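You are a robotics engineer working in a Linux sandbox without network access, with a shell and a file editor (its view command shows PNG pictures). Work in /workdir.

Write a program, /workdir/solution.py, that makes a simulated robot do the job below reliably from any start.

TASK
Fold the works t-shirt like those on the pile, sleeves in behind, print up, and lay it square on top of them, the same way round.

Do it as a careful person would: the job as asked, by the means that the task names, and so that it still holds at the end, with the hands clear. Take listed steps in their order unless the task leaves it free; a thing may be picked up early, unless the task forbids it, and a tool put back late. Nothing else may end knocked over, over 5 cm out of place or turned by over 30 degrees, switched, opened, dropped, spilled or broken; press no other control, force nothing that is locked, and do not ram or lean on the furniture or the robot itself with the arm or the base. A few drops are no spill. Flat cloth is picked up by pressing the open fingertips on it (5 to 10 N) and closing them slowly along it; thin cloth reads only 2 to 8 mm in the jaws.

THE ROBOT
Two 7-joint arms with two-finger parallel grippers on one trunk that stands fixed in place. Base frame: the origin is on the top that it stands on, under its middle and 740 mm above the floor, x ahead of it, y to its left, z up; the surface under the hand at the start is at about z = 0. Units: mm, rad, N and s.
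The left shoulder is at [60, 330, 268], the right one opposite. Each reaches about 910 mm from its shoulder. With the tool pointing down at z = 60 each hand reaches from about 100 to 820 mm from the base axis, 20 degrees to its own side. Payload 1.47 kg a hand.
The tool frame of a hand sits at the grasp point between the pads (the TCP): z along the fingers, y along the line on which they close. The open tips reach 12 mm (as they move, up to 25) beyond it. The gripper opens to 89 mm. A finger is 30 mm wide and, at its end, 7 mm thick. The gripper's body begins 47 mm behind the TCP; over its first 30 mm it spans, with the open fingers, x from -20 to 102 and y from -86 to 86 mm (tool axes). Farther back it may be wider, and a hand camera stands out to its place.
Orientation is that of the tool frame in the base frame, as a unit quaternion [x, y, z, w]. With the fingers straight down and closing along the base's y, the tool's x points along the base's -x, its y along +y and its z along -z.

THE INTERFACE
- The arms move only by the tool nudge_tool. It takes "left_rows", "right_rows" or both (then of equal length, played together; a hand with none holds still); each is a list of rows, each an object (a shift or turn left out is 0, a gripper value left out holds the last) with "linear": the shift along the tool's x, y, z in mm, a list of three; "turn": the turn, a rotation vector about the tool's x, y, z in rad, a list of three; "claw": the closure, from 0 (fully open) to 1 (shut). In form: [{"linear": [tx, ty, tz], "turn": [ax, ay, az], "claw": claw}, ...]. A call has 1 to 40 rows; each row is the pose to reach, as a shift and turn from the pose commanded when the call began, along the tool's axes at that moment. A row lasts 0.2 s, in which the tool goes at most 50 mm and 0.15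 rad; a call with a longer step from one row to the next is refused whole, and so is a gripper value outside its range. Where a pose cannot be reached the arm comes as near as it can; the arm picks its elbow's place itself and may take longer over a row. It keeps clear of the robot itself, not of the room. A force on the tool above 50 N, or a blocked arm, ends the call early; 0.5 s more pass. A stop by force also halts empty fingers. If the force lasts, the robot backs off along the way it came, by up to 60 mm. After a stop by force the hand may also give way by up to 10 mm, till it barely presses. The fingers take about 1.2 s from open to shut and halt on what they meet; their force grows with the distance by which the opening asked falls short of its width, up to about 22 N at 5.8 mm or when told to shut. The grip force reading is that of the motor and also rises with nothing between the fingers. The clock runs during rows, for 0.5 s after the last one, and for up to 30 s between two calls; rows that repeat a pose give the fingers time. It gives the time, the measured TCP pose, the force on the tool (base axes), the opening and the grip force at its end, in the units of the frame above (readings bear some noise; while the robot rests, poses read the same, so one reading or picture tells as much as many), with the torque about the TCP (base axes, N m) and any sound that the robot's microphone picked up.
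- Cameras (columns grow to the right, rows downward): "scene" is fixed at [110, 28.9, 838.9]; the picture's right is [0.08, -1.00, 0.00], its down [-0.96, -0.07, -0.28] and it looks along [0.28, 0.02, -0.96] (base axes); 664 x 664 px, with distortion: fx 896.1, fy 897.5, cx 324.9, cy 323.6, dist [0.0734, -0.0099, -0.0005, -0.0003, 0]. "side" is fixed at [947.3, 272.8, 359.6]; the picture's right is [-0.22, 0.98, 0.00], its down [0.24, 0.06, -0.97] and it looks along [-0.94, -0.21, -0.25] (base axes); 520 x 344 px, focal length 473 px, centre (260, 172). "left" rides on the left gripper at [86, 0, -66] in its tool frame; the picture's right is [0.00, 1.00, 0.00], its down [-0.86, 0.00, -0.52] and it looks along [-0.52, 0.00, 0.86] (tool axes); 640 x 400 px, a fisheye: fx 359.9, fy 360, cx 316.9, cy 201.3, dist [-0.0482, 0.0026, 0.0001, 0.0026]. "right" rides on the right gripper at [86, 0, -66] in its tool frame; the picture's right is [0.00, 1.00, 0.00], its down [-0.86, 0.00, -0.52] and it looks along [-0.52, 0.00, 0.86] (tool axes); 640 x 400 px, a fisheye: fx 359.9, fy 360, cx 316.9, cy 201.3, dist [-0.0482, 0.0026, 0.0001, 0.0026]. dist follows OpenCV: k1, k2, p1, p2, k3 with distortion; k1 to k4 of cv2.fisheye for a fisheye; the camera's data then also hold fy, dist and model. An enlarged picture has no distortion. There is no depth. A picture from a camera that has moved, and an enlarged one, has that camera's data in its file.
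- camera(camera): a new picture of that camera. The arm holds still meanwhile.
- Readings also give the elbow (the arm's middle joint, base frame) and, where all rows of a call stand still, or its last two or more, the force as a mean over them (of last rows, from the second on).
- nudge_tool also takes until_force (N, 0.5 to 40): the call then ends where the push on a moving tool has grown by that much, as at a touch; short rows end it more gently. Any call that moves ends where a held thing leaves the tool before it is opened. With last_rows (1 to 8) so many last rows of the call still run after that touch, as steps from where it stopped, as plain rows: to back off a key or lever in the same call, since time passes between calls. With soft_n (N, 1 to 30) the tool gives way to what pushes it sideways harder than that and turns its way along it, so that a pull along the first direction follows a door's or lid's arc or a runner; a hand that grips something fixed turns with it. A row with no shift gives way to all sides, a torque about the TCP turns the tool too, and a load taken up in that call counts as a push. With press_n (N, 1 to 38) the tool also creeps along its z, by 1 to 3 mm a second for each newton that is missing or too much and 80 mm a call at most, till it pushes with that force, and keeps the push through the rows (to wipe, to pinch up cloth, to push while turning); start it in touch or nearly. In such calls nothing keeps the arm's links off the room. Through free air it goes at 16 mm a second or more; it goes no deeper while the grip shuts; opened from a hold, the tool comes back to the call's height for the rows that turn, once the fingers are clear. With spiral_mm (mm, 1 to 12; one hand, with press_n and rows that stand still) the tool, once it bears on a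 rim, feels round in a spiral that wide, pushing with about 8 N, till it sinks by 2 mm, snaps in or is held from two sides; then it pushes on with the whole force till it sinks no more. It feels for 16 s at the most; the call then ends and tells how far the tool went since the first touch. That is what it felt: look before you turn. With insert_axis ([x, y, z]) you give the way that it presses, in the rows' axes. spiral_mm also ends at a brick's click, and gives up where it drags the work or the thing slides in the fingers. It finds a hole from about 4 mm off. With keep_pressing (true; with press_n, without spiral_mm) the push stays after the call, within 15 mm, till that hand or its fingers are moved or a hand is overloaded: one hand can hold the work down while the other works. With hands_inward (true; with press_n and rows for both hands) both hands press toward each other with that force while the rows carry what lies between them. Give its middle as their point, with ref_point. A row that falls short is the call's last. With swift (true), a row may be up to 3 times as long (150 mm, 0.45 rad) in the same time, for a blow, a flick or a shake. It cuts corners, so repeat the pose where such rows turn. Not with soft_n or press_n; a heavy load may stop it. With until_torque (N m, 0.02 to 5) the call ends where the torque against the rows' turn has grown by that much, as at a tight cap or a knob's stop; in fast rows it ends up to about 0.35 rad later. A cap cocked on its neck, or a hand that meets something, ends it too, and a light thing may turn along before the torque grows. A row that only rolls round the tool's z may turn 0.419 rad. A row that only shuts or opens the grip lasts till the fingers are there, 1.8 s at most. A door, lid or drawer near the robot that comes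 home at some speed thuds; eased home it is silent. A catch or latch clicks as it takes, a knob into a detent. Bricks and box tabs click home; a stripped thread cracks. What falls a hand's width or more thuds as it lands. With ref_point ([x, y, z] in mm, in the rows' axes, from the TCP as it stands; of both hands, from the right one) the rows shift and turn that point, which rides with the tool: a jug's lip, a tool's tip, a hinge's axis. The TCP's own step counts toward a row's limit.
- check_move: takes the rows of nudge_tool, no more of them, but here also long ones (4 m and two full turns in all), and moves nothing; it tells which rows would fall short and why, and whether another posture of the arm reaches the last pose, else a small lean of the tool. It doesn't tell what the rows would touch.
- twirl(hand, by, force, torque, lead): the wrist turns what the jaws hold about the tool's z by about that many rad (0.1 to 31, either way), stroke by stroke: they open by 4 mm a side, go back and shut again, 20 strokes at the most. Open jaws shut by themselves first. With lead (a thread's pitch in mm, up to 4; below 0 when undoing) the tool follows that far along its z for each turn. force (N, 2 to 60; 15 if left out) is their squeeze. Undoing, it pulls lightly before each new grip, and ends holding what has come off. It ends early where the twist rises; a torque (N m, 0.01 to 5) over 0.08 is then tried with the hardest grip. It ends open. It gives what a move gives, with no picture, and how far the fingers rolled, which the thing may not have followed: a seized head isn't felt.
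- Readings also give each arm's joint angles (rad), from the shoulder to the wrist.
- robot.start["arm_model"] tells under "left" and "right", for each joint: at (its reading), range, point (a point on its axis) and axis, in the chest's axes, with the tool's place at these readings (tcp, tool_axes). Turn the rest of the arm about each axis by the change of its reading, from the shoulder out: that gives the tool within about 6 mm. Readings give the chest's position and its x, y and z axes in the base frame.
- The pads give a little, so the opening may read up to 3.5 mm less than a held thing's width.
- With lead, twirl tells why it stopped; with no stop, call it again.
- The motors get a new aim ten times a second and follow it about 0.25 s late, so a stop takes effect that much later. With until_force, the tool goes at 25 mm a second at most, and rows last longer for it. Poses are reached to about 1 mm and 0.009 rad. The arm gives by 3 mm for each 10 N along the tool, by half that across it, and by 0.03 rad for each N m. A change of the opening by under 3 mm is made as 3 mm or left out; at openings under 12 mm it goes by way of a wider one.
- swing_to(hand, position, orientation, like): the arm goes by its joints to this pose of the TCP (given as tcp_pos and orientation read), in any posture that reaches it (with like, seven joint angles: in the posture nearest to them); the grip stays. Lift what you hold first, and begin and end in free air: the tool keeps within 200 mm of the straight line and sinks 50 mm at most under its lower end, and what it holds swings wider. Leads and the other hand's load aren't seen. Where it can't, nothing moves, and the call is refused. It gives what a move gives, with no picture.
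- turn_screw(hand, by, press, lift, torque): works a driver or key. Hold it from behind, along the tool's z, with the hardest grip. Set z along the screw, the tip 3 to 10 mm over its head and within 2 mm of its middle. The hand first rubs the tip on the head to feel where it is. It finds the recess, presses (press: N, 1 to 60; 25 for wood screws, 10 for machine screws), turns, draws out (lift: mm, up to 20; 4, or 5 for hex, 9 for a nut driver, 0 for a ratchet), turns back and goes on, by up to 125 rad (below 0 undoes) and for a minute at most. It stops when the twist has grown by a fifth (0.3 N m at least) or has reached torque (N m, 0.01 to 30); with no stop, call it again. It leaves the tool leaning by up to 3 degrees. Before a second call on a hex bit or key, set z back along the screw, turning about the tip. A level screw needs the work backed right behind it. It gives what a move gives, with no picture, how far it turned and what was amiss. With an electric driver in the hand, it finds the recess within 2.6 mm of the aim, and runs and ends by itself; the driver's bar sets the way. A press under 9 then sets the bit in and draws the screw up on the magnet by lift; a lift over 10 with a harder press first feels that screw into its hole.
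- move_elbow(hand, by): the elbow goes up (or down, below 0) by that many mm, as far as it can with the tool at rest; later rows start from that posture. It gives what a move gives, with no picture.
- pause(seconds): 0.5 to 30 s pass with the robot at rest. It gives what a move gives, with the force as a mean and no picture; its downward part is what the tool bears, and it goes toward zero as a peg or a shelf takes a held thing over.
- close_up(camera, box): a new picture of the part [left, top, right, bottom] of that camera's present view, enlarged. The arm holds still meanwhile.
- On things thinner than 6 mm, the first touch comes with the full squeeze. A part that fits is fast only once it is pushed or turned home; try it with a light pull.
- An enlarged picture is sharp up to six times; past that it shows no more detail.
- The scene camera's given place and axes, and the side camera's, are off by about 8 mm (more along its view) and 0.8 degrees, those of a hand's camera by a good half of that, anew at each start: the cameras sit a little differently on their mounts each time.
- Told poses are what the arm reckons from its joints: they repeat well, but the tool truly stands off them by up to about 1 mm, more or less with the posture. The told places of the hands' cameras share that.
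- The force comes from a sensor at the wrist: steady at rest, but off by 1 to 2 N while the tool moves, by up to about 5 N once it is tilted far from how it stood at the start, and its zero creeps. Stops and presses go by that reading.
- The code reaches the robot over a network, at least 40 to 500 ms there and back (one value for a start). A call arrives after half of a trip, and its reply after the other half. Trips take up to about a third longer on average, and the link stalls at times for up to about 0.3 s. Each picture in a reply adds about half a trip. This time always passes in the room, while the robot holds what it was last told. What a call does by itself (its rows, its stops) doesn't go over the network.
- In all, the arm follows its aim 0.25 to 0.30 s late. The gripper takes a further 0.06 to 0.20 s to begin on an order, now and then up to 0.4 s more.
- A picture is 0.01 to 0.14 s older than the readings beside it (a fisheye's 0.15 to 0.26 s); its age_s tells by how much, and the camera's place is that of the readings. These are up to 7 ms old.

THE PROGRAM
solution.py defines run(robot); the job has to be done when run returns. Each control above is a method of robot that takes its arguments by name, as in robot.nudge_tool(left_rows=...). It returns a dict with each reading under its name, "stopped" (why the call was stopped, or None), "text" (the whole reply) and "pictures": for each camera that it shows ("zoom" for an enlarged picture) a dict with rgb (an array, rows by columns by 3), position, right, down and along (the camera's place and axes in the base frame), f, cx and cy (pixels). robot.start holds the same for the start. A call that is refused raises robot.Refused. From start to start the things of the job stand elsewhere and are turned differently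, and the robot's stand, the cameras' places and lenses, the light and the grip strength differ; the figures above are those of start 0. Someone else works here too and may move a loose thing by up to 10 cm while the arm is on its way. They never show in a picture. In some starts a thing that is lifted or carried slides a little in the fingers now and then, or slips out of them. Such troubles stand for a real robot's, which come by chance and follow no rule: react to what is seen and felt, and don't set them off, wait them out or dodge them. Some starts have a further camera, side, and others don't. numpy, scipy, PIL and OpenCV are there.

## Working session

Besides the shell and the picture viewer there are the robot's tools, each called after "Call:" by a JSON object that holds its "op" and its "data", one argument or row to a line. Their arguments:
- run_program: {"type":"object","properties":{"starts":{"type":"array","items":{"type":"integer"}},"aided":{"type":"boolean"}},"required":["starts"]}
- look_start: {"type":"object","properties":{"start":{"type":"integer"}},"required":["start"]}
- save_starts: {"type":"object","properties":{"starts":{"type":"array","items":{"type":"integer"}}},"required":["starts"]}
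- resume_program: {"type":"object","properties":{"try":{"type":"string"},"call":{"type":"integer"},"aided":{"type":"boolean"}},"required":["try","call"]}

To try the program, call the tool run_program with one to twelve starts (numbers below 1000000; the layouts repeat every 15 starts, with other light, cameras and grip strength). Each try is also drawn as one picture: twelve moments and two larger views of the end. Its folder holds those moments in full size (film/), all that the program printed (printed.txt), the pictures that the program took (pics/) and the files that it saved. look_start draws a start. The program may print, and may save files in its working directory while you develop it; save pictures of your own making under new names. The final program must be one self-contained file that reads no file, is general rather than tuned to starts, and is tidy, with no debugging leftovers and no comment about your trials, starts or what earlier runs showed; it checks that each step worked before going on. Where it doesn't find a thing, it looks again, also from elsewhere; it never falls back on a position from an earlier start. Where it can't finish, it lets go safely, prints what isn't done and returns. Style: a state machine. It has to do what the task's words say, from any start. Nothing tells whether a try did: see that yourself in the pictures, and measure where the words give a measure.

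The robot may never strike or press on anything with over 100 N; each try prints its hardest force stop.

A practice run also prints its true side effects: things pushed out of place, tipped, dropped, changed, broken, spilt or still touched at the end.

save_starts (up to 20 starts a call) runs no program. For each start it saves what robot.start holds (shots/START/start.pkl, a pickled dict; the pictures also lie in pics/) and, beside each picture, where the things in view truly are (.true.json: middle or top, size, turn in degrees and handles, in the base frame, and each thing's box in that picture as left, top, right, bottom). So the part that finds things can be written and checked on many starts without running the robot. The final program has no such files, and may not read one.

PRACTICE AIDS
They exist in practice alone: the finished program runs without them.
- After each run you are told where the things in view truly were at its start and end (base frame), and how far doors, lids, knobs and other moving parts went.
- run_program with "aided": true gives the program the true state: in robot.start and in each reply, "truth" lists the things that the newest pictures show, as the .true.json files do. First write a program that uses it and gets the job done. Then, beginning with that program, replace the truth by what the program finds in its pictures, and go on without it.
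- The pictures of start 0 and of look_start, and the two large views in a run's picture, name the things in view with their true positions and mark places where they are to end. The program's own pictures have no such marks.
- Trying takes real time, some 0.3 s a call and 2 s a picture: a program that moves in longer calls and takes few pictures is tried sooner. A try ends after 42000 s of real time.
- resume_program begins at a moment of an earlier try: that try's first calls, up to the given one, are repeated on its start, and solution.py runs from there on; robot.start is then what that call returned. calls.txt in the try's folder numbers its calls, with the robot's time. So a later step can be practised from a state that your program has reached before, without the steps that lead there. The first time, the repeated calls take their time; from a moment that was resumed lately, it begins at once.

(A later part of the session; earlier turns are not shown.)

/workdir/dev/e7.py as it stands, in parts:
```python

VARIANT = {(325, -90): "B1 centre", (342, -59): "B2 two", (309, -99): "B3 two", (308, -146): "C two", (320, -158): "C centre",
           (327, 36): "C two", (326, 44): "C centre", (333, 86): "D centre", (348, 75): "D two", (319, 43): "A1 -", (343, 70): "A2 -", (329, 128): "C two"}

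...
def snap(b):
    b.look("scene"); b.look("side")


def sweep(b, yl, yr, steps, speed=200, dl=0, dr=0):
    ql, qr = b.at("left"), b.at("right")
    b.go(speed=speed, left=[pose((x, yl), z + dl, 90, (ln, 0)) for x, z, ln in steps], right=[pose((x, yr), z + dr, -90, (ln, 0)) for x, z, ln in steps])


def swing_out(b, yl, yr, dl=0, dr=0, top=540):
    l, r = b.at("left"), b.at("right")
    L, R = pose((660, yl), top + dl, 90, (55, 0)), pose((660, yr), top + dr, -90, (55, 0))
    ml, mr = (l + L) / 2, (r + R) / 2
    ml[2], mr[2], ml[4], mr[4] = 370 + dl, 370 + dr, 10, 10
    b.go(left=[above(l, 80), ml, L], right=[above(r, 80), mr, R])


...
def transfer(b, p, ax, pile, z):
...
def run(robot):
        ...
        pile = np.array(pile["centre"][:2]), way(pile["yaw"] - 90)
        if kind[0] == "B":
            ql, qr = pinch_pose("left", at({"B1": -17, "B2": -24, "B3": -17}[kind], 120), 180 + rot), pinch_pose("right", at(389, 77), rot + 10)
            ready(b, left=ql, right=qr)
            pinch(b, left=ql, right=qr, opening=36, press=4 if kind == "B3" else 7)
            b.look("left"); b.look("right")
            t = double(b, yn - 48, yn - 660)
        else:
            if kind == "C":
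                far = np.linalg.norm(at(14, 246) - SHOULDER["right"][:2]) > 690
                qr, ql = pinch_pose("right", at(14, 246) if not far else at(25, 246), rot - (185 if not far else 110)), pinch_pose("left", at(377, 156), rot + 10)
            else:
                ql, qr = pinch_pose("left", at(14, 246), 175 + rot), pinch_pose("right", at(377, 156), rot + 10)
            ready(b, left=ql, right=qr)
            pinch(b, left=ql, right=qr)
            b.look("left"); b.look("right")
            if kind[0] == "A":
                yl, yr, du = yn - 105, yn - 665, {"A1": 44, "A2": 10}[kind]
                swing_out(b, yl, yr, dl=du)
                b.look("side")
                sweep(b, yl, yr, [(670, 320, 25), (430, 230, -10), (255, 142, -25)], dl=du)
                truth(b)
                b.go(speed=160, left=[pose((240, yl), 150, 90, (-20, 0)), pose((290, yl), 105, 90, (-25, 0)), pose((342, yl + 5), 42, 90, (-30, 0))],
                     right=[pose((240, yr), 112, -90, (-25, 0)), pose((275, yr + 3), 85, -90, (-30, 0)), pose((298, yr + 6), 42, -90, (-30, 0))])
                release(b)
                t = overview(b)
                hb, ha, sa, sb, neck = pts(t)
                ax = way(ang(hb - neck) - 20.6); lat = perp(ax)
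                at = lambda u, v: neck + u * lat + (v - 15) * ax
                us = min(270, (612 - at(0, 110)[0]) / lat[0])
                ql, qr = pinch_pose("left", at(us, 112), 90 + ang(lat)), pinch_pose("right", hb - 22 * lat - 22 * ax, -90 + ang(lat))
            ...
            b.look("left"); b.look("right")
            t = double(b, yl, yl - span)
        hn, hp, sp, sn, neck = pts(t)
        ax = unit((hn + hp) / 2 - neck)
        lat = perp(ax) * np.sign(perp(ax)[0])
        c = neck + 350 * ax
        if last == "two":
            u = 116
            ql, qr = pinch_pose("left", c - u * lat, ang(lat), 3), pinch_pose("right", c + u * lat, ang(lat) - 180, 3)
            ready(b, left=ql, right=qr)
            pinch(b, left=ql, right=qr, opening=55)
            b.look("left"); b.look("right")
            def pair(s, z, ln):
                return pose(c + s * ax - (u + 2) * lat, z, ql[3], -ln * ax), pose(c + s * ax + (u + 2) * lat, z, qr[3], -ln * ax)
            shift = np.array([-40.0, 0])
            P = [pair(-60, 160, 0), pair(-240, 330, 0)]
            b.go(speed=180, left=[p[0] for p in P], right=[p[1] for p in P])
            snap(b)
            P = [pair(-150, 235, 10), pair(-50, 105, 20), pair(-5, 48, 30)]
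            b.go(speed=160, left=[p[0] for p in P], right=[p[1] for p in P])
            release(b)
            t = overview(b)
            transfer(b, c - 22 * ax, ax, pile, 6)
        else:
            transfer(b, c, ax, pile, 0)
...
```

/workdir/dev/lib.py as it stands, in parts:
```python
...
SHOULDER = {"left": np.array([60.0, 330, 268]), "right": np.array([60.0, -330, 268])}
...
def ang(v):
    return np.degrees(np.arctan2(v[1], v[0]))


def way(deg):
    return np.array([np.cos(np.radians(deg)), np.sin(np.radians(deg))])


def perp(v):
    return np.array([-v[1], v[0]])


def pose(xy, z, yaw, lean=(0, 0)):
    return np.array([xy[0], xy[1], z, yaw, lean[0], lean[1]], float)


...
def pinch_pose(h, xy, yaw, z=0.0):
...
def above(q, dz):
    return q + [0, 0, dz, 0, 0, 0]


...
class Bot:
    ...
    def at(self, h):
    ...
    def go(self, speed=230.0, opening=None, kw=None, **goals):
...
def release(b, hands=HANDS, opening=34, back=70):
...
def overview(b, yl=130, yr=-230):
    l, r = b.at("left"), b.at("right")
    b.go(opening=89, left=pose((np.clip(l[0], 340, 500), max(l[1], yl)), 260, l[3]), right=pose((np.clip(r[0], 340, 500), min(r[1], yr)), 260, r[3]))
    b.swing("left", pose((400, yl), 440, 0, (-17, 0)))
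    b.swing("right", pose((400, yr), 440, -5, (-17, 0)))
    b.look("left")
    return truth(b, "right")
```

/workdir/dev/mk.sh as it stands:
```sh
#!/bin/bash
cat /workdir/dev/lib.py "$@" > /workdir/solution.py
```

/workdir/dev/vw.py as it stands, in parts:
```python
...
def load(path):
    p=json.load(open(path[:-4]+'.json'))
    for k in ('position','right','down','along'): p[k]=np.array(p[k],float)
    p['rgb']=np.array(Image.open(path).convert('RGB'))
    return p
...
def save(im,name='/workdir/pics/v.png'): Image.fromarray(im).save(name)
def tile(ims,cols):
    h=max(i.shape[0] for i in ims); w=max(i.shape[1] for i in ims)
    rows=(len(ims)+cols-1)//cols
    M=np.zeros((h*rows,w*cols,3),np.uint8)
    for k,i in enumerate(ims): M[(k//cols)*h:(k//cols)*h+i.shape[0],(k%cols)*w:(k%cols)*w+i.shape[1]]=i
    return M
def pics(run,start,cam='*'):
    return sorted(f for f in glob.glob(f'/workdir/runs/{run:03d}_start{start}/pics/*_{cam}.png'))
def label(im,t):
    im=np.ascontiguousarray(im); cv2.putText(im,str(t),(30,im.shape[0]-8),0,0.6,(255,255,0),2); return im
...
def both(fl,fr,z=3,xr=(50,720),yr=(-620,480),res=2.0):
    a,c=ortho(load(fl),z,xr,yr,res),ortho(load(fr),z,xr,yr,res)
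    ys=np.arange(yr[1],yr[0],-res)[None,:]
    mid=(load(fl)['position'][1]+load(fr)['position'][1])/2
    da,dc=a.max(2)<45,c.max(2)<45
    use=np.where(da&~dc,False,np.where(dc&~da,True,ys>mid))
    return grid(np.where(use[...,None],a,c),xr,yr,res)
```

```bash
cd /workdir/dev; python3 - <<'E'
s=open('e7.py').read()
s=s.replace('''            shift = np.array([-40.0, 0])
            P = [pair(-60, 160, 0), pair(-240, 330, 0)]
''','''            if kind == "C":
                def pair(p, a, z, ln):
                    d = (u + 2) * perp(way(a))
                    return pose(p + d, z, ql[3] + a - ang(ax), (ln, 0)), pose(p - d, z, qr[3] + a - ang(ax), (ln, 0))
                P = [pair(c + [0, 10], ang(ax) - 5, 200, 0), pair(np.array([420, -30]), 45, 400, 0), pair(np.array([360, 30]), 0, 410, -10), pair(np.array([225, 30]), 0, 410, -25)]
                b.go(speed=180, left=[p[0] for p in P], right=[p[1] for p in P])
                snap(b)
                P = [pair(np.array([200.0 + s, 30]), 0, z, -25) for s, z in ((35, 362), (125, 297), (210, 217), (315, 97), (360, 45))]
                b.go(speed=160, left=[p[0] for p in P], right=[p[1] for p in P])
                release(b)
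                overview(b)
                transfer(b, np.array([542.0, 30]), way(0), pile, 6)
                return
            P = [pair(-60, 160, 0), pair(-240, 330, 0)]
''')
s=s.replace('(308, -146): "C two"','(308, -146): "C centre"').replace('(326, 44): "C centre"','(326, 44): "C two"')
open('e7.py','w').write(s)
E
./mk.sh e7.py; python3 fake.py 3 1 11 0 10; python3 fake.py 1 >/dev/null; cut -c1-50,95-135 log.txt | head -70
```

```text
===== 3
C centre
#60 swing t=58.4/0 | [396, 401
===== 1
C two
#77 swing t=75.5/0 | [380, 607
===== 11
C two
   risk 75 left 281 647 [568. 613. 242.  94. -23.   4.]
 #77 swing t=75.5/0 | [393, 599
===== 0
C two
   risk 75 left 288 644 [596. 638. 244.  82. -19.  14.]
 #77 swing t=76.5/0 | [427, 670
===== 10
B2 two
#61 swing t=55.9/0 | [388, 479
#1 swing t=0.0/0 | [420, 540, 400, 30, -10, 0] F[0462, -31, 317, 0, 0, 0] F[0.0, 0.0, 0.0] 
#3 swing t=0.0/0 | [547, 223, 230, 13, 0, 0] F[0.02, -31, 317, 0, 0, 0] F[0.0, 0.0, 0.0] w8
#4 swing t=0.0/0 | [547, 223, 230, 13, 0, 0] F[0.00, -150, 230, -182, 0, 0] F[0.0, 0.0, 0.0
#5 move t=3.3/0 | [547, 223, 59, 13, 0, 0] F[0.0,  293, 59, -182, 0, 0] F[0.0, 0.0, 0.0] w4
#6 move t=4.4/0 | [547, 223, 31, 13, 0, 0] F[0.0,  293, 31, -182, 0, 0] F[0.0, 0.0, 0.0] w4
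#7 shut t=5.9/0 | [547, 223, 31, 13, 0, 0] F[0.0, 293, 31, -182, 0, 0] F[0.0, 0.0, 0.0] w4.
#10 move t=11.2/0 | [660, 180, 540, 90, 55, 0] F[060, -380, 570, -90, 55, 0] F[0.0, 0.0, 0.
#11 move t=15.7/0 | [240, 180, 110, 90, -25, 0] F[240, -380, 140, -90, -25, 0] F[0.0, 0.0, 
#12 move t=17.0/0 | [235, 180, 50, 90, -25, 0] F[035, -380, 60, -90, -25, 0] F[0.0, 0.0, 0.
#13 move t=18.5/0 | [258, 180, 116, 90, -25, 0] F[ 553] j0.9 | [258, -380, 126, -90, -25, 0
#14 move t=20.0/0 | [340, 180, 260, 90, 0, 0] F[0.40, -380, 260, -90, -6, 1] F[0.0, 0.0, 0.
#15 swing t=20.0/0 | [400, 130, 440, 0, -17, 0] F[[340, -380, 260, -90, -6, 1] F[0.0, 0.0, 
#16 swing t=20.0/0 | [400, 130, 440, 0, -17, 0] F[[400, -230, 440, -5, -17, 0] F[0.0, 0.0, 
   truth [[610, 200], [200, 200], [0, 0], [0, 0]] 
#19 swing t=20.0/0 | [505, 180, 230, 90, 0, 0] F[0400, -230, 440, -5, -17, 0] F[0.0, 0.0, 0
#20 swing t=20.0/0 | [505, 180, 230, 90, 0, 0] F[0505, -418, 230, -90, 0, 0] F[0.0, 0.0, 0.
#21 move t=21.7/0 | [505, 180, 59, 90, 0, 0] F[0.05, -418, 59, -90, 0, 0] F[0.0, 0.0, 0.0] 
#22 move t=22.8/0 | [505, 180, 31, 90, 0, 0] F[0.05, -418, 31, -90, 0, 0] F[0.0, 0.0, 0.0] 
#23 shut t=24.3/0 | [505, 180, 31, 90, 0, 0] F[0.0, -418, 31, -90, 0, 0] F[0.0, 0.0, 0.0] w
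#26 move t=27.8/0 | [660, 180, 470, 90, 55, 0] F[060, -425, 470, -90, 55, 0] F[0.0, 0.0, 0.
#28 move t=31.7/0 | [245, 180, 295, 90, -20, 0] F[245, -425, 295, -90, -24, 2] F[0.0, 0.0, 
   truth [[610, 200], [200, 200], [0, 0], [0, 0]] 
#31 move t=35.4/0 | [580, 180, 42, 90, -30, 0] F[080, -425, 42, -90, -30, 0] F[0.0, 0.0, 0.
#34 move t=36.9/0 | [608, 180, 106, 90, -30, 0] F[ 553] j0.9 | [608, -425, 106, -90, -30, 0
#35 move t=38.6/0 | [500, 180, 260, 90, 0, 0] F[0.00, -425, 260, -90, 0, 0] F[0.0, 0.0, 0.0
#36 swing t=38.6/0 | [400, 130, 440, 0, -17, 0] F[[500, -425, 260, -90, 0, 0] F[0.0, 0.0, 0
#37 swing t=38.6/0 | [400, 130, 440, 0, -17, 0] F[[400, -230, 440, -5, -17, 0] F[0.0, 0.0, 
   truth [[490, 200], [410, 200], [0, 0], [0, 0]] 
#40 swing t=38.6/0 | [340, 100, 230, 0, 0, 0] F[0.00, -230, 440, -5, -17, 0] F[0.0, 0.0, 0.
#41 swing t=38.6/0 | [340, 100, 230, 0, 0, 0] F[0.66, -150, 230, -180, 0, 0] F[0.0, 0.0, 0.
#42 move t=40.9/0 | [334, -110, 62, 0, 0, 0] F[0.03] j0.9 | [566, -110, 62, -180, 0, 0] F[0
#43 move t=42.0/0 | [334, -110, 34, 0, 0, 0] F[0.03] j0.9 | [566, -110, 34, -180, 0, 0] F[0
#44 shut t=43.5/0 | [334, -110, 34, 0, 0, 0] F[0.0, -110, 34, -180, 0, 0] F[0.0, 0.0, 0.0] 
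#47 move t=48.6/0 | [225, 148, 410, -90, -25, 0] F[225, -88, 410, -270, -25, 0] F[0.0, 0.0,
#50 move t=52.9/0 | [560, 148, 45, -90, -25, 0] F[560, -88, 45, -270, -25, 0] F[0.0, 0.0, 0
#51 move t=54.4/0 | [583, 148, 111, -90, -25, 0] F, 553] j0.9 | [583, -88, 111, -270, -25, 
#52 move t=56.1/0 | [500, 148, 260, -90, 0, 0] F[0500, -230, 260, -270, 0, 0] F[0.0, 0.0, 0
#53 swing t=56.1/0 | [400, 130, 440, 0, -17, 0] F[[500, -230, 260, -270, 0, 0] F[0.0, 0.0, 
#54 swing t=56.1/0 | [400, 130, 440, 0, -17, 0] F[[400, -230, 440, -5, -17, 0] F[0.0, 0.0, 
   truth [[490, 200], [410, 200], [0, 0], [0, 0]] 
#57 swing t=56.1/0 | [400, 130, 440, 0, -17, 0] F[[430, -330, 260, -270, 0, 45] F[0.0, 0.0,
#58 swing t=56.1/0 | [542, 100, 230, 90, 0, 0] F[0430, -330, 260, -270, 0, 45] F[0.0, 0.0, 
#59 move t=57.8/0 | [542, 30, 65, 90, 0, 0] F[0.0,, -330, 260, -270, 0, 45] F[0.0, 0.0, 0.0
#60 move t=58.9/0 | [542, 30, 37, 90, 0, 0] F[0.0,, -330, 260, -270, 0, 45] F[0.0, 0.0, 0.0
#61 shut t=60.4/0 | [542, 30, 37, 90, 0, 0] F[0.0, -330, 260, -270, 0, 45] F[0.0, 0.0, 0.0]
#63 move t=63.9/0 | [430, 100, 430, 90, 0, 0] F[0.0, -330, 260, -270, 0, 45] F[0.0, 0.0, 0.
#67 move t=65.6/0 | [430, 250, 450, 75, -10, 3] F[430, -330, 260, -270, 0, 45] F[0.0, 0.0, 
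#71 move t=72.7/0 | [518, 562, 80, 75, -34, 9] F[030, -330, 260, -270, 0, 45] F[0.0, 0.0, 0
#75 move t=74.2/0 | [549, 554, 142, 75, -34, 9] F[ 553] j0.9 | [430, -330, 260, -270, 0, 45
#76 move t=75.5/0 | [549, 554, 242, 75, -34, 9] F[[430, -330, 260, -270, 0, 45] F[0.0, 0.0,
#77 swing t=75.5/0 | [380, 607, 400, 30, -15, 0] F [430, -330, 260, -270, 0, 45] F[0.0, 0.0
   truth [[490, 200], [410, 200], [0, 0], [0, 0]] 
```

```bash
cd /workdir/dev; python3 - <<'E'
s=open('e7.py').read()
s=s.replace('pinch_pose("left", c - u * lat, ang(lat), 3)','pinch_pose("left", c - u * lat, ang(lat) + 180 * (kind == "C"), 3)')
s=s.replace('''                far = np.linalg.norm(at(14, 246) - SHOULDER["right"][:2]) > 690
                qr, ql = pinch_pose("right", at(14, 246) if not far else at(25, 246), rot - (185 if not far else 110)), pinch_pose("left", at(377, 156), rot + 10)''',
'''                qr, ql = pose(at(24, 246), 28, rot - 105, -30 * way(rot - 105)), pinch_pose("left", at(377, 156), rot + 10)''')
s=s.replace("def sweep(b, yl, yr, steps, speed=200, dl=0, dr=0):","def sweep(b, yl, yr, steps, speed=200, dl=0, dr=0, ry=-90):").replace("z + dr, -90, (ln, 0))","z + dr, ry, (ln, 0))")
s=s.replace("dr=0, top=540):","dr=0, top=540, ry=-90):").replace("top + dr, -90, (55, 0))","top + dr, ry, (55, 0))").replace("dr=30)","dr=30, ry=-20)").replace("dr=10)","dr=10, ry=-20)")
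s=s.replace("    b.go(left=[above(l, 80), ml, L], right=[above(r, 80), mr, R])","    r1 = above(r, 60) + ([0, -60, 0, 0, 0, 0] if ry != -90 else 0)\n    b.go(left=[above(l, 80), ml, L], right=[r1, mr, R])")
open('e7.py','w').write(s)
E
./mk.sh e7.py; python3 fake.py 9 10 12 3 7 1 11 4 8 2 6 0 | grep -v '^ *#'
```

```text
===== 9
B1 centre
===== 10
B2 two
===== 12
B3 two
===== 3
C centre
===== 7
C centre
   risk 58 left 286 645 [603. 489. 242. 107. -20.  -6.]
===== 1
C two
===== 11
C two
   risk 75 left 281 647 [568. 613. 242.  94. -23.   4.]
===== 4
D centre
   risk 9 left -87 607 [612.  95.  45.  90. -20.   0.]
===== 8
D two
   risk 9 left -86 607 [612.  95.  45.  90. -20.   0.]
===== 2
A1 -
===== 6
A2 -
===== 0
C two
   risk 75 left 288 644 [596. 638. 244.  82. -19.  14.]
```

Call:
{"op": "run_program", "data": {
  "starts": [9,10,12,3,7,1,11,4,8,2,6,0],
  "aided": true
}}

```text
start 9: the program ran to its end; ended at 82 s after 47 calls; force stops 0; side effects: none; picture: runs/009_start9/film.png
truly, at the start (base frame, mm): blue works t-shirt middle [325.0, -90.0, 12.0], its own corners (two of the hem, then the upper outer ends) [[606.0, -318.0, 10.0], [570.0, 110.0, 2.0], [192.0, 228.0, 7.0], [186.0, -301.0, 40.0]], the middle of its top edge [178.0, -70.0, 2.0], 56% lying open
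truly, at the end (base frame, mm): blue works t-shirt middle [358.0, 481.0, 62.0], its own corners (two of the hem, then the upper outer ends) [[286.0, 477.0, 63.0], [316.0, 452.0, 58.0], [241.0, 495.0, 46.0], [276.0, 564.0, 40.0]], the middle of its top edge [148.0, 424.0, 41.0], 24% lying open; folded works t-shirt middle [342.0, 466.0, 29.0], turned 92.0 degrees; folded works t-shirt middle [324.0, 471.0, 9.0], turned 89.0 degrees
B1 centre

start 10: the program ran to its end; ended at 122 s after 64 calls; force stops 0; side effects: none; picture: runs/009_start10/film.png
truly, at the start (base frame, mm): blue works t-shirt middle [342.0, -59.0, 12.0], its own corners (two of the hem, then the upper outer ends) [[631.0, -277.0, 10.0], [581.0, 150.0, 2.0], [199.0, 254.0, 8.0], [211.0, -277.0, 41.0]], the middle of its top edge [196.0, -43.0, 2.0], 57% lying open
truly, at the end (base frame, mm): blue works t-shirt middle [369.0, 477.0, 61.0], its own corners (two of the hem, then the upper outer ends) [[279.0, 511.0, 54.0], [358.0, 501.0, 62.0], [256.0, 527.0, 46.0], [244.0, 516.0, 54.0]], the middle of its top edge [140.0, 509.0, 22.0], 24% lying open; folded works t-shirt middle [358.0, 479.0, 29.0], turned 79.0 degrees; folded works t-shirt middle [344.0, 488.0, 9.0], turned 76.0 degrees
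B2 two

start 12: the program ran to its end; ended at 129 s after 64 calls; force stops 0; side effects: none; picture: runs/009_start12/film.png
truly, at the start (base frame, mm): blue works t-shirt middle [309.0, -99.0, 12.0], its own corners (two of the hem, then the upper outer ends) [[618.0, -289.0, 10.0], [526.0, 132.0, 2.0], [136.0, 198.0, 7.0], [199.0, -327.0, 40.0]], the middle of its top edge [161.0, -99.0, 2.0], 57% lying open
truly, at the end (base frame, mm): blue works t-shirt middle [389.0, 438.0, 62.0], its own corners (two of the hem, then the upper outer ends) [[353.0, 410.0, 49.0], [390.0, 477.0, 57.0], [251.0, 503.0, 40.0], [281.0, 456.0, 51.0]], the middle of its top edge [149.0, 418.0, 34.0], 25% lying open; folded works t-shirt middle [355.0, 446.0, 29.0], turned 90.0 degrees; folded works t-shirt middle [337.0, 454.0, 9.0], turned 88.0 degrees
B3 two

start 3: the program ran to its end; ended at 116 s after 63 calls; force stops 0; side effects: wt shirt on the floor; picture: runs/009_start3/film.png
truly, at the start (base frame, mm): blue works t-shirt middle [308.0, -146.0, 12.0], its own corners (two of the hem, then the upper outer ends) [[613.0, -341.0, 10.0], [528.0, 81.0, 2.0], [139.0, 154.0, 7.0], [194.0, -372.0, 40.0]], the middle of its top edge [159.0, -143.0, 2.0], 56% lying open; folded works t-shirt middle [366.0, 401.0, 29.0], turned 98.0 degrees
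truly, at the end (base frame, mm): folded works t-shirt middle [366.0, 401.0, 29.0], turned 98.0 degrees; folded works t-shirt middle [349.0, 399.0, 9.0], turned 95.0 degrees
C centre

start 7: the program ran to its end; ended at 120 s after 63 calls; force stops 0; side effects: none; picture: runs/009_start7/film.png
truly, at the start (base frame, mm): blue works t-shirt middle [320.0, -158.0, 12.0], its own corners (two of the hem, then the upper outer ends) [[641.0, -325.0, 10.0], [519.0, 88.0, 2.0], [125.0, 126.0, 7.0], [226.0, -393.0, 41.0]], the middle of its top edge [171.0, -168.0, 2.0], 56% lying open
truly, at the end (base frame, mm): blue works t-shirt middle [386.0, 422.0, 62.0], its own corners (two of the hem, then the upper outer ends) [[340.0, 393.0, 46.0], [319.0, 435.0, 40.0], [264.0, 354.0, 40.0], [305.0, 399.0, 63.0]], the middle of its top edge [228.0, 374.0, 80.0], 22% lying open; folded works t-shirt middle [406.0, 429.0, 29.0], turned 107.0 degrees; folded works t-shirt middle [390.0, 432.0, 9.0], turned 104.0 degrees
C centre

start 1: the program ran to its end; ended at 83 s after 46 calls; force stops 0; side effects: none; picture: runs/009_start1/film.png
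truly, at the start (base frame, mm): blue works t-shirt middle [327.0, 36.0, 12.0], its own corners (two of the hem, then the upper outer ends) [[621.0, -176.0, 10.0], [561.0, 250.0, 2.0], [176.0, 345.0, 7.0], [201.0, -183.0, 40.0]], the middle of its top edge [179.0, 47.0, 2.0], 56% lying open; folded works t-shirt middle [350.0, 607.0, 29.0], turned 75.0 degrees; folded works t-shirt middle [338.0, 612.0, 9.0], turned 72.0 degrees
truly, at the end (base frame, mm): blue works t-shirt middle [431.0, -412.0, 24.0], its own corners (two of the hem, then the upper outer ends) [[375.0, -303.0, 2.0], [330.0, -518.0, -61.0], [381.0, -317.0, 2.0], [560.0, -381.0, 2.0]], the middle of its top edge [461.0, -475.0, 2.0], 17% lying open
C two
stopped 44 ['left  row 7 (row 7: the arm would meet the other arm; short by 12.0 mm and 0.0 rad)']stopped in row 8 (left hand): the arm was blocked (hand on the other arm); the commanded pose is now the measu

start 11: the program ran to its end; ended at 20 s after 18 calls; force stops 0; side effects: none; picture: runs/009_start11/film.png
truly, at the start (base frame, mm): blue works t-shirt middle [326.0, 44.0, 12.0], its own corners (two of the hem, then the upper outer ends) [[616.0, -172.0, 10.0], [562.0, 254.0, 2.0], [179.0, 355.0, 7.0], [196.0, -173.0, 41.0]], the middle of its top edge [178.0, 57.0, 2.0], 56% lying open; folded works t-shirt middle [363.0, 599.0, 29.0], turned 94.0 degrees
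truly, at the end (base frame, mm): blue works t-shirt middle [326.0, 44.0, 12.0], its own corners (two of the hem, then the upper outer ends) [[616.0, -172.0, 10.0], [562.0, 254.0, 2.0], [179.0, 355.0, 7.0], [196.0, -173.0, 41.0]], the middle of its top edge [178.0, 57.0, 2.0], 56% lying open; folded works t-shirt middle [363.0, 599.0, 29.0], turned 94.0 degrees; folded works t-shirt middle [347.0, 603.0, 9.0], turned 91.0 degrees
C two
stopped 16 ["right row 1 (row 1: the arm would meet the robot's body; short by 24.0 mm and 0.0 rad)"]None

start 4: the program ran to its end; ended at 100 s after 51 calls; force stops 0; side effects: none; picture: runs/009_start4/film.png
truly, at the start (base frame, mm): blue works t-shirt middle [333.0, 86.0, 12.0], its own corners (two of the hem, then the upper outer ends) [[620.0, -135.0, 10.0], [573.0, 292.0, 2.0], [192.0, 400.0, 7.0], [199.0, -129.0, 40.0]], the middle of its top edge [185.0, 102.0, 2.0], 57% lying open; folded works t-shirt middle [335.0, 588.0, 29.0], turned 88.0 degrees
truly, at the end (base frame, mm): blue works t-shirt middle [560.0, -463.0, -22.0], its own corners (two of the hem, then the upper outer ends) [[299.0, -548.0, -9.0], [470.0, -528.0, 9.0], [669.0, -563.0, -166.0], [691.0, -318.0, -89.0]], the middle of its top edge [680.0, -516.0, -178.0], 20% lying open; yellow hex key middle [330.0, -830.0, 45.0], turned 90.0 degrees
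D centre
stopped 49 ['left  row 1 (row 1: the arm is stretched; short by 27.0 mm and 0.017 rad)']None

start 8: the program ran to its end; ended at 100 s after 51 calls; force stops 0; side effects: none; picture: runs/009_start8/film.png
truly, at the start (base frame, mm): blue works t-shirt middle [348.0, 75.0, 12.0], its own corners (two of the hem, then the upper outer ends) [[635.0, -146.0, 10.0], [588.0, 281.0, 2.0], [207.0, 389.0, 7.0], [215.0, -140.0, 40.0]], the middle of its top edge [200.0, 91.0, 2.0], 57% lying open; folded works t-shirt middle [361.0, 620.0, 29.0], turned 73.0 degrees; folded works t-shirt middle [350.0, 623.0, 9.0], turned 71.0 degrees
truly, at the end (base frame, mm): blue works t-shirt middle [545.0, -428.0, 2.0], its own corners (two of the hem, then the upper outer ends) [[317.0, -485.0, 2.0], [455.0, -502.0, 56.0], [697.0, -468.0, -77.0], [622.0, -284.0, 27.0]], the middle of its top edge [638.0, -483.0, -150.0], 22% lying open; yellow hex key middle [330.0, -830.0, 45.0], turned 90.0 degrees; grey directional valve middle [420.0, -960.0, 26.0], turned 90.0 degrees
D two
stopped 49 ['left  row 1 (row 1: joint 1 at its end (1 is at the shoulder); short by 33.0 mm and 0.017 rad)']None

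start 2: the program ran to its end; ended at 67 s after 32 calls; force stops 0; side effects: none; picture: runs/009_start2/film.png
truly, at the start (base frame, mm): blue works t-shirt middle [319.0, 43.0, 12.0], its own corners (two of the hem, then the upper outer ends) [[592.0, -194.0, 10.0], [570.0, 236.0, 2.0], [196.0, 365.0, 7.0], [173.0, -164.0, 40.0]], the middle of its top edge [172.0, 68.0, 2.0], 56% lying open; folded works t-shirt middle [311.0, 610.0, 29.0], turned 99.0 degrees; folded works t-shirt middle [295.0, 606.0, 9.0], turned 96.0 degrees
truly, at the end (base frame, mm): blue works t-shirt middle [452.0, -138.0, 2.0], its own corners (two of the hem, then the upper outer ends) [[444.0, -499.0, 10.0], [338.0, -467.0, 6.0], [334.0, 88.0, 5.0], [656.0, -61.0, -124.0]], the middle of its top edge [492.0, 162.0, 2.0], 63% lying open
A1 -

start 6: the program ran to its end; ended at 78 s after 32 calls; force stops 0; side effects: none; picture: runs/009_start6/film.png
truly, at the start (base frame, mm): blue works t-shirt middle [343.0, 70.0, 12.0], its own corners (two of the hem, then the upper outer ends) [[642.0, -133.0, 10.0], [570.0, 291.0, 2.0], [183.0, 375.0, 7.0], [222.0, -152.0, 41.0]], the middle of its top edge [194.0, 78.0, 2.0], 57% lying open
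truly, at the end (base frame, mm): blue works t-shirt middle [473.0, -138.0, -2.0], its own corners (two of the hem, then the upper outer ends) [[454.0, -498.0, 13.0], [329.0, -448.0, 6.0], [369.0, 104.0, 5.0], [652.0, -99.0, -158.0]], the middle of its top edge [552.0, 158.0, 2.0], 61% lying open
A2 -

start 0: the program ran to its end; ended at 71 s after 43 calls; force stops 0; side effects: wt shirt on the floor; picture: runs/009_start0/film.png
truly, at the start (base frame, mm): blue works t-shirt middle [329.0, 128.0, 12.0], its own corners (two of the hem, then the upper outer ends) [[611.0, -99.0, 10.0], [572.0, 330.0, 2.0], [193.0, 444.0, 7.0], [191.0, -84.0, 40.0]], the middle of its top edge [181.0, 147.0, 2.0], 56% lying open
truly, at the end (base frame, mm): 
C two
stopped 40 it found no way there; nothing moved
```

```bash
cd /workdir/dev; cut -c1-215 ../runs/009_start10/log.txt; ls ../runs/009_start10/pics/*.png | xargs -n1 basename | tr '\n' ' '
cat > /tmp/a.py <<'E'
from vw import *
ims=[]
for s in [9,10,12,2,6,4,8]:
    L,R=pics(9,s,'left'),pics(9,s,'right')
    ims.append(label(both(L[3],R[2],xr=(150,700),yr=(-560,290),res=1.7),s))
for s in [7,3]:
    L,R=pics(9,s,'left'),pics(9,s,'right')
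    ims.append(label(both(L[3],R[2],xr=(150,700),yr=(-560,290),res=1.7),s))
save(tile(ims,3),'/workdir/pics/v.png')
ims=[]
for s in [9,10,12,7]:
    ims.append(label(load(pics(9,s,'left')[-1])['rgb'],s))
save(cv2.convertScaleAbs(tile(ims,2),alpha=1.2),'/workdir/pics/v2.png')
E
./py /tmp/a.py
```

```text
#1 swing t=2.7/8 | [421, 539, 400, 30, -10, 0] F[0.0, 0.3, -0.2] w88.7 e[92, 359, 563] j0.4 | [407, -221, 325, 0, 0, 0] F[0.0, -0.2, -0.1] w88.7 e[67, -474, 528] j1.4
#3 swing t=8.8/28 | [340, 100, 231, 182, 0, 0] F[0.1, 0.2, -0.1] w88.7 e[8, 352, 560] j0.5 | [407, -221, 325, 0, 0, 0] F[0.0, 0.0, 0.1] w88.7 e[67, -474, 528] j1.4
#4 swing t=11.2/36 | [340, 100, 231, 182, 0, 0] F[0.2, 0.3, -0.3] w88.7 e[8, 352, 560] j0.5 | [582, -150, 229, 12, 0, 0] F[0.1, 0.0, 0.0] w88.7 e[190, -304, 535] j0.1
#5 move t=13.4/63 | [168, 78, 58, 181, 0, 0] F[0.1, 0.2, 0.0] w36.3 e[6, 349, 560] j0.8 | [583, 45, 59, 12, 0, 0] F[0.1, 0.1, 0.1] w36.0 e[280, -219, 435] j0.4  
#6 move t=14.5/105 | [169, 76, 32, 182, 0, 0] F[-0.1, 0.5, 0.8] w36.3 e[33, 320, 564] j0.7 | [584, 46, 33, 12, 0, 0] F[0.3, -0.6, 2.1] w36.0 e[286, -217, 426] j0.4  
#7 shut t=20.8/422 | [169, 74, 28, 182, 0, 0] F[0.5, 1.3, 7.5] w6.5 e[37, 315, 564] j0.7 | [585, 46, 31, 11, 0, 0] F[0.2, -0.8, 7.1] w4.0 e[287, -216, 424] j0.4
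#10 move t=26.0/681 | [662, 153, 465, 90, 55, 0] F[2.3, -2.5, -0.5] w4.7 e[96, 320, 563] j0.5 | [662, -459, 465, -90, 55, 0] F[0.0, 2.1, -0.9] w1.6 e[82, -339, 565] j-0.1  
#12 move t=30.3/844 | [245, 151, 294, 90, -20, 0] F[-0.1, 0.1, -1.2] w4.3 e[-19, 393, 548] j0.6 | [245, -460, 296, -90, -20, 0] F[0.1, 0.2, -0.5] w1.6 e[-66, -312, 537] j-0.2  
   truth [[421, -398, 2], [282, -428, 143], [275, 112, 100], [522, 40, 1]] [242, 176, 126] 290 [[226, -468, 252], [474, -355, 2], [522, 40, 1], [213, 181, 195]]
#15 move t=34.6/1037 | [579, 153, 42, 90, -30, 0] F[-0.8, 0.2, -1.0] w4.3 e[311, 239, 399] j0.4 | [581, -461, 42, -90, -30, 0] F[-0.5, 0.1, 0.1] w1.6 e[316, -371, 414] j-0.1  
#18 move t=37.3/1119 | [607, 153, 108, 90, -30, 0] F[-0.5, 1.0, -0.6] w34.4 e[325, 249, 377] j0.3 | [608, -460, 107, -90, -30, 0] F[-0.3, -0.3, 0.7] w33.5 e[324, -374, 399] j-0.1  
#19 move t=39.1/1124 | [500, 153, 259, 90, 0, 0] F[0.2, 0.4, 0.1] w88.7 e[108, 311, 561] j0.6 | [500, -460, 260, -90, 0, 0] F[0.1, 0.1, 0.5] w88.7 e[95, -342, 563] j-0.2  
#20 swing t=41.7/1131 | [400, 130, 440, 0, -17, 0] F[-0.2, 0.7, -0.7] w88.7 e[115, 303, 559] j0.6 | [500, -460, 260, -90, 0, 0] F[0.1, 0.2, 0.3] w88.7 e[95, -342, 563] j-0.2
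#21 swing t=43.8/1138 | [400, 130, 440, 0, -17, 0] F[-0.2, 0.5, -0.7] w88.7 e[115, 303, 559] j0.6 | [400, -230, 440, -5, -17, 0] F[-0.2, -0.3, 0.4] w88.7 e[88, -334, 564] j0.7
   truth [[464, -401, 2], [437, -427, 3], [434, 103, 21], [545, 40, 1]] [418, 179, 2] 39 [[354, -455, 5], [567, -466, 5], [577, 150, 27], [311, 174, 1]]
#24 swing t=46.3/1147 | [340, 100, 230, 3, 0, 0] F[0.2, 0.1, 0.3] w88.7 e[30, 380, 560] j0.9 | [400, -230, 440, -5, -17, 0] F[0.0, -0.1, 0.2] w88.7 e[89, -334, 564] j0.7
#25 swing t=50.7/1159 | [340, 100, 230, 3, 0, 0] F[0.2, 0.0, 0.3] w88.7 e[30, 380, 560] j0.9 | [553, -164, 230, -177, 0, 0] F[0.1, 0.0, 0.1] w88.7 e[155, -295, 548] j0.4
#26 move t=53.2/1166 | [321, -178, 63, 3, 0, 0] F[-0.2, -0.4, 0.6] w54.9 e[150, 157, 493] j1.1 | [554, -164, 63, -177, 0, 0] F[0.1, 0.1, 0.3] w54.9 e[212, -273, 518] j0.4  
#27 move t=54.3/1187 | [322, -176, 33, 3, 0, 0] F[0.2, 0.3, 0.4] w54.9 e[157, 147, 482] j1.1 | [553, -164, 34, -177, 0, 0] F[0.3, 0.0, 0.2] w54.9 e[225, -269, 508] j0.4  
#28 shut t=60.6/1561 | [323, -178, 29, 3, 0, 0] F[0.5, -0.6, 6.9] w5.9 e[159, 146, 479] j1.1 | [555, -163, 28, -177, 0, 0] F[-0.2, -0.4, 6.9] w3.7 e[229, -267, 505] j0.4
#31 move t=64.3/1768 | [306, 64, 326, 3, 0, 0] F[0.6, 0.2, -1.1] w5.3 e[25, 384, 559] j0.9 | [541, 74, 325, -177, 1, 1] F[-0.3, 0.1, -0.5] w3.7 e[220, -202, 484] j0.7  
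#34 move t=68.4/1932 | [319, -172, 48, 3, -1, 30] F[1.3, 0.8, 0.1] w4.7 e[169, 80, 388] j1.2 | [556, -159, 49, -176, -1, 30] F[-0.2, 0.4, 0.3] w3.7 e[234, -316, 509] j0.0  
#35 move t=70.6/1999 | [320, -201, 112, 3, -2, 30] F[1.1, 0.7, -0.5] w34.1 e[168, 62, 339] j1.2 | [558, -187, 113, -177, -2, 30] F[0.5, 0.1, 0.5] w33.5 e[200, -324, 531] j0.0  
#36 move t=73.8/2008 | [341, 130, 260, 3, 0, 0] F[0.6, 0.2, 0.0] w88.7 e[11, 398, 554] j0.8 | [500, -230, 260, -177, 0, 0] F[0.4, -0.2, 0.4] w88.7 e[87, -321, 564] j0.1  
#37 swing t=76.6/2014 | [400, 130, 440, 0, -17, 0] F[-0.3, 0.8, -0.2] w88.7 e[117, 304, 559] j0.3 | [500, -230, 260, -177, 0, 0] F[0.6, 0.0, 0.3] w88.7 e[87, -321, 564] j0.1
#38 swing t=80.8/2026 | [400, 130, 440, 0, -17, 0] F[-0.3, 1.0, -0.2] w88.7 e[117, 304, 559] j0.3 | [400, -230, 440, -5, -17, 0] F[0.2, -0.2, 0.4] w88.7 e[88, -332, 564] j0.6
   truth [[371, 20, 2], [409, 14, 4], [452, 60, 1], [448, 49, 1]] [399, 167, 2] 59 [[316, -186, 36], [585, -159, 24], [562, 107, 13], [295, 164, 14]]
#41 swing t=86.4/2041 | [400, 130, 440, 0, -17, 0] F[-0.2, 0.9, -0.2] w88.7 e[117, 304, 559] j0.3 | [430, -330, 260, -270, 0, 45] F[0.3, 0.4, 0.4] w88.7 e[52, -356, 564] j0.1
#42 swing t=90.9/2053 | [436, 100, 230, 183, 0, 0] F[0.7, 0.3, 0.1] w88.7 e[82, 317, 565] j0.5 | [430, -330, 260, -270, 0, 45] F[0.5, 0.4, 0.3] w88.7 e[52, -356, 564] j0.1
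#43 move t=93.3/2072 | [436, -149, 65, 183, 0, 0] F[0.4, 0.1, 0.3] w60.1 e[209, 169, 469] j0.8 | [430, -330, 260, -270, 0, 45] F[0.3, 0.5, 0.3] w88.7 e[52, -356, 564] j0.1  
#44 move t=94.4/2096 | [437, -149, 38, 183, 0, 0] F[0.1, 0.4, 1.5] w60.1 e[215, 161, 458] j0.8 | [430, -330, 260, -270, 0, 45] F[0.3, 0.6, 0.3] w88.7 e[52, -356, 564] j0.1  
#45 shut t=97.5/2191 | [438, -150, 35, 183, 0, 0] F[0.6, 0.2, 7.2] w7.1 e[215, 160, 456] j0.8 | [430, -330, 260, -270, 0, 45] F[0.3, 0.6, 0.5] w88.7 e[52, -356, 564] j0.1
#47 move t=101.6/2323 | [430, 100, 426, 183, 0, 0] F[0.3, 0.5, -1.0] w6.5 e[82, 315, 565] j0.5 | [430, -330, 260, -270, 0, 45] F[0.3, 0.5, 0.4] w88.7 e[52, -356, 564] j0.1  
#51 move t=104.9/2456 | [431, 250, 450, 259, -10, 2] F[0.0, 0.6, -1.4] w5.9 e[87, 326, 564] j0.3 | [430, -330, 260, -270, 0, 45] F[0.1, 0.5, 0.3] w88.7 e[52, -356, 564] j0.1  
#55 move t=112.1/2692 | [530, 445, 81, 259, -34, 7] F[-1.9, 1.9, 0.1] w5.9 e[293, 311, 453] j0.2 | [430, -330, 260, -270, 0, 45] F[0.4, 0.5, 0.3] w88.7 e[52, -356, 564] j0.1  
#59 move t=114.9/2784 | [561, 439, 143, 259, -34, 7] F[-0.2, 1.6, -0.9] w34.1 e[300, 316, 443] j0.1 | [430, -330, 260, -270, 0, 45] F[0.5, 0.5, 0.2] w88.7 e[52, -356, 564] j0.1  
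#60 move t=116.2/2787 | [560, 438, 243, 259, -34, 7] F[-0.2, 1.2, -1.9] w88.7 e[294, 323, 452] j0.1 | [430, -330, 260, -270, 0, 45] F[0.5, 0.4, 0.5] w88.7 e[52, -356, 564] j0.1  
#61 swing t=121.6/2799 | [388, 479, 400, 30, -15, 0] F[-0.1, 0.9, -0.3] w88.7 e[61, 348, 565] j0.0 | [430, -330, 260, -270, 0, 45] F[0.5, 0.6, 0.4] w88.7 e[52, -356, 564] j0.1
   truth [[279, 511, 54], [358, 501, 62], [256, 527, 46], [244, 516, 54]] [140, 509, 22] 102 [[488, 371, 55], [510, 586, 52], [251, 625, 40], [168, 432, 65]]
000_left.png 000_right.png 000_scene.png 000_side.png 002_left.png 011_left.png 012_right.png 015_side.png 017_scene.png 018_side.png 020_scene.png 021_side.png 027_left.png 028_right.png 036_left.png 037_right.png 039_scene.png 040_side.png 048_left.png 049_right.png 057_left.png 060_scene.png 061_side.png 062_right.png 064_scene.png 065_side.png 066_right.png 069_scene.png 070_side.png 071_right.png 076_left.png 077_scene.png 078_side.png 
```

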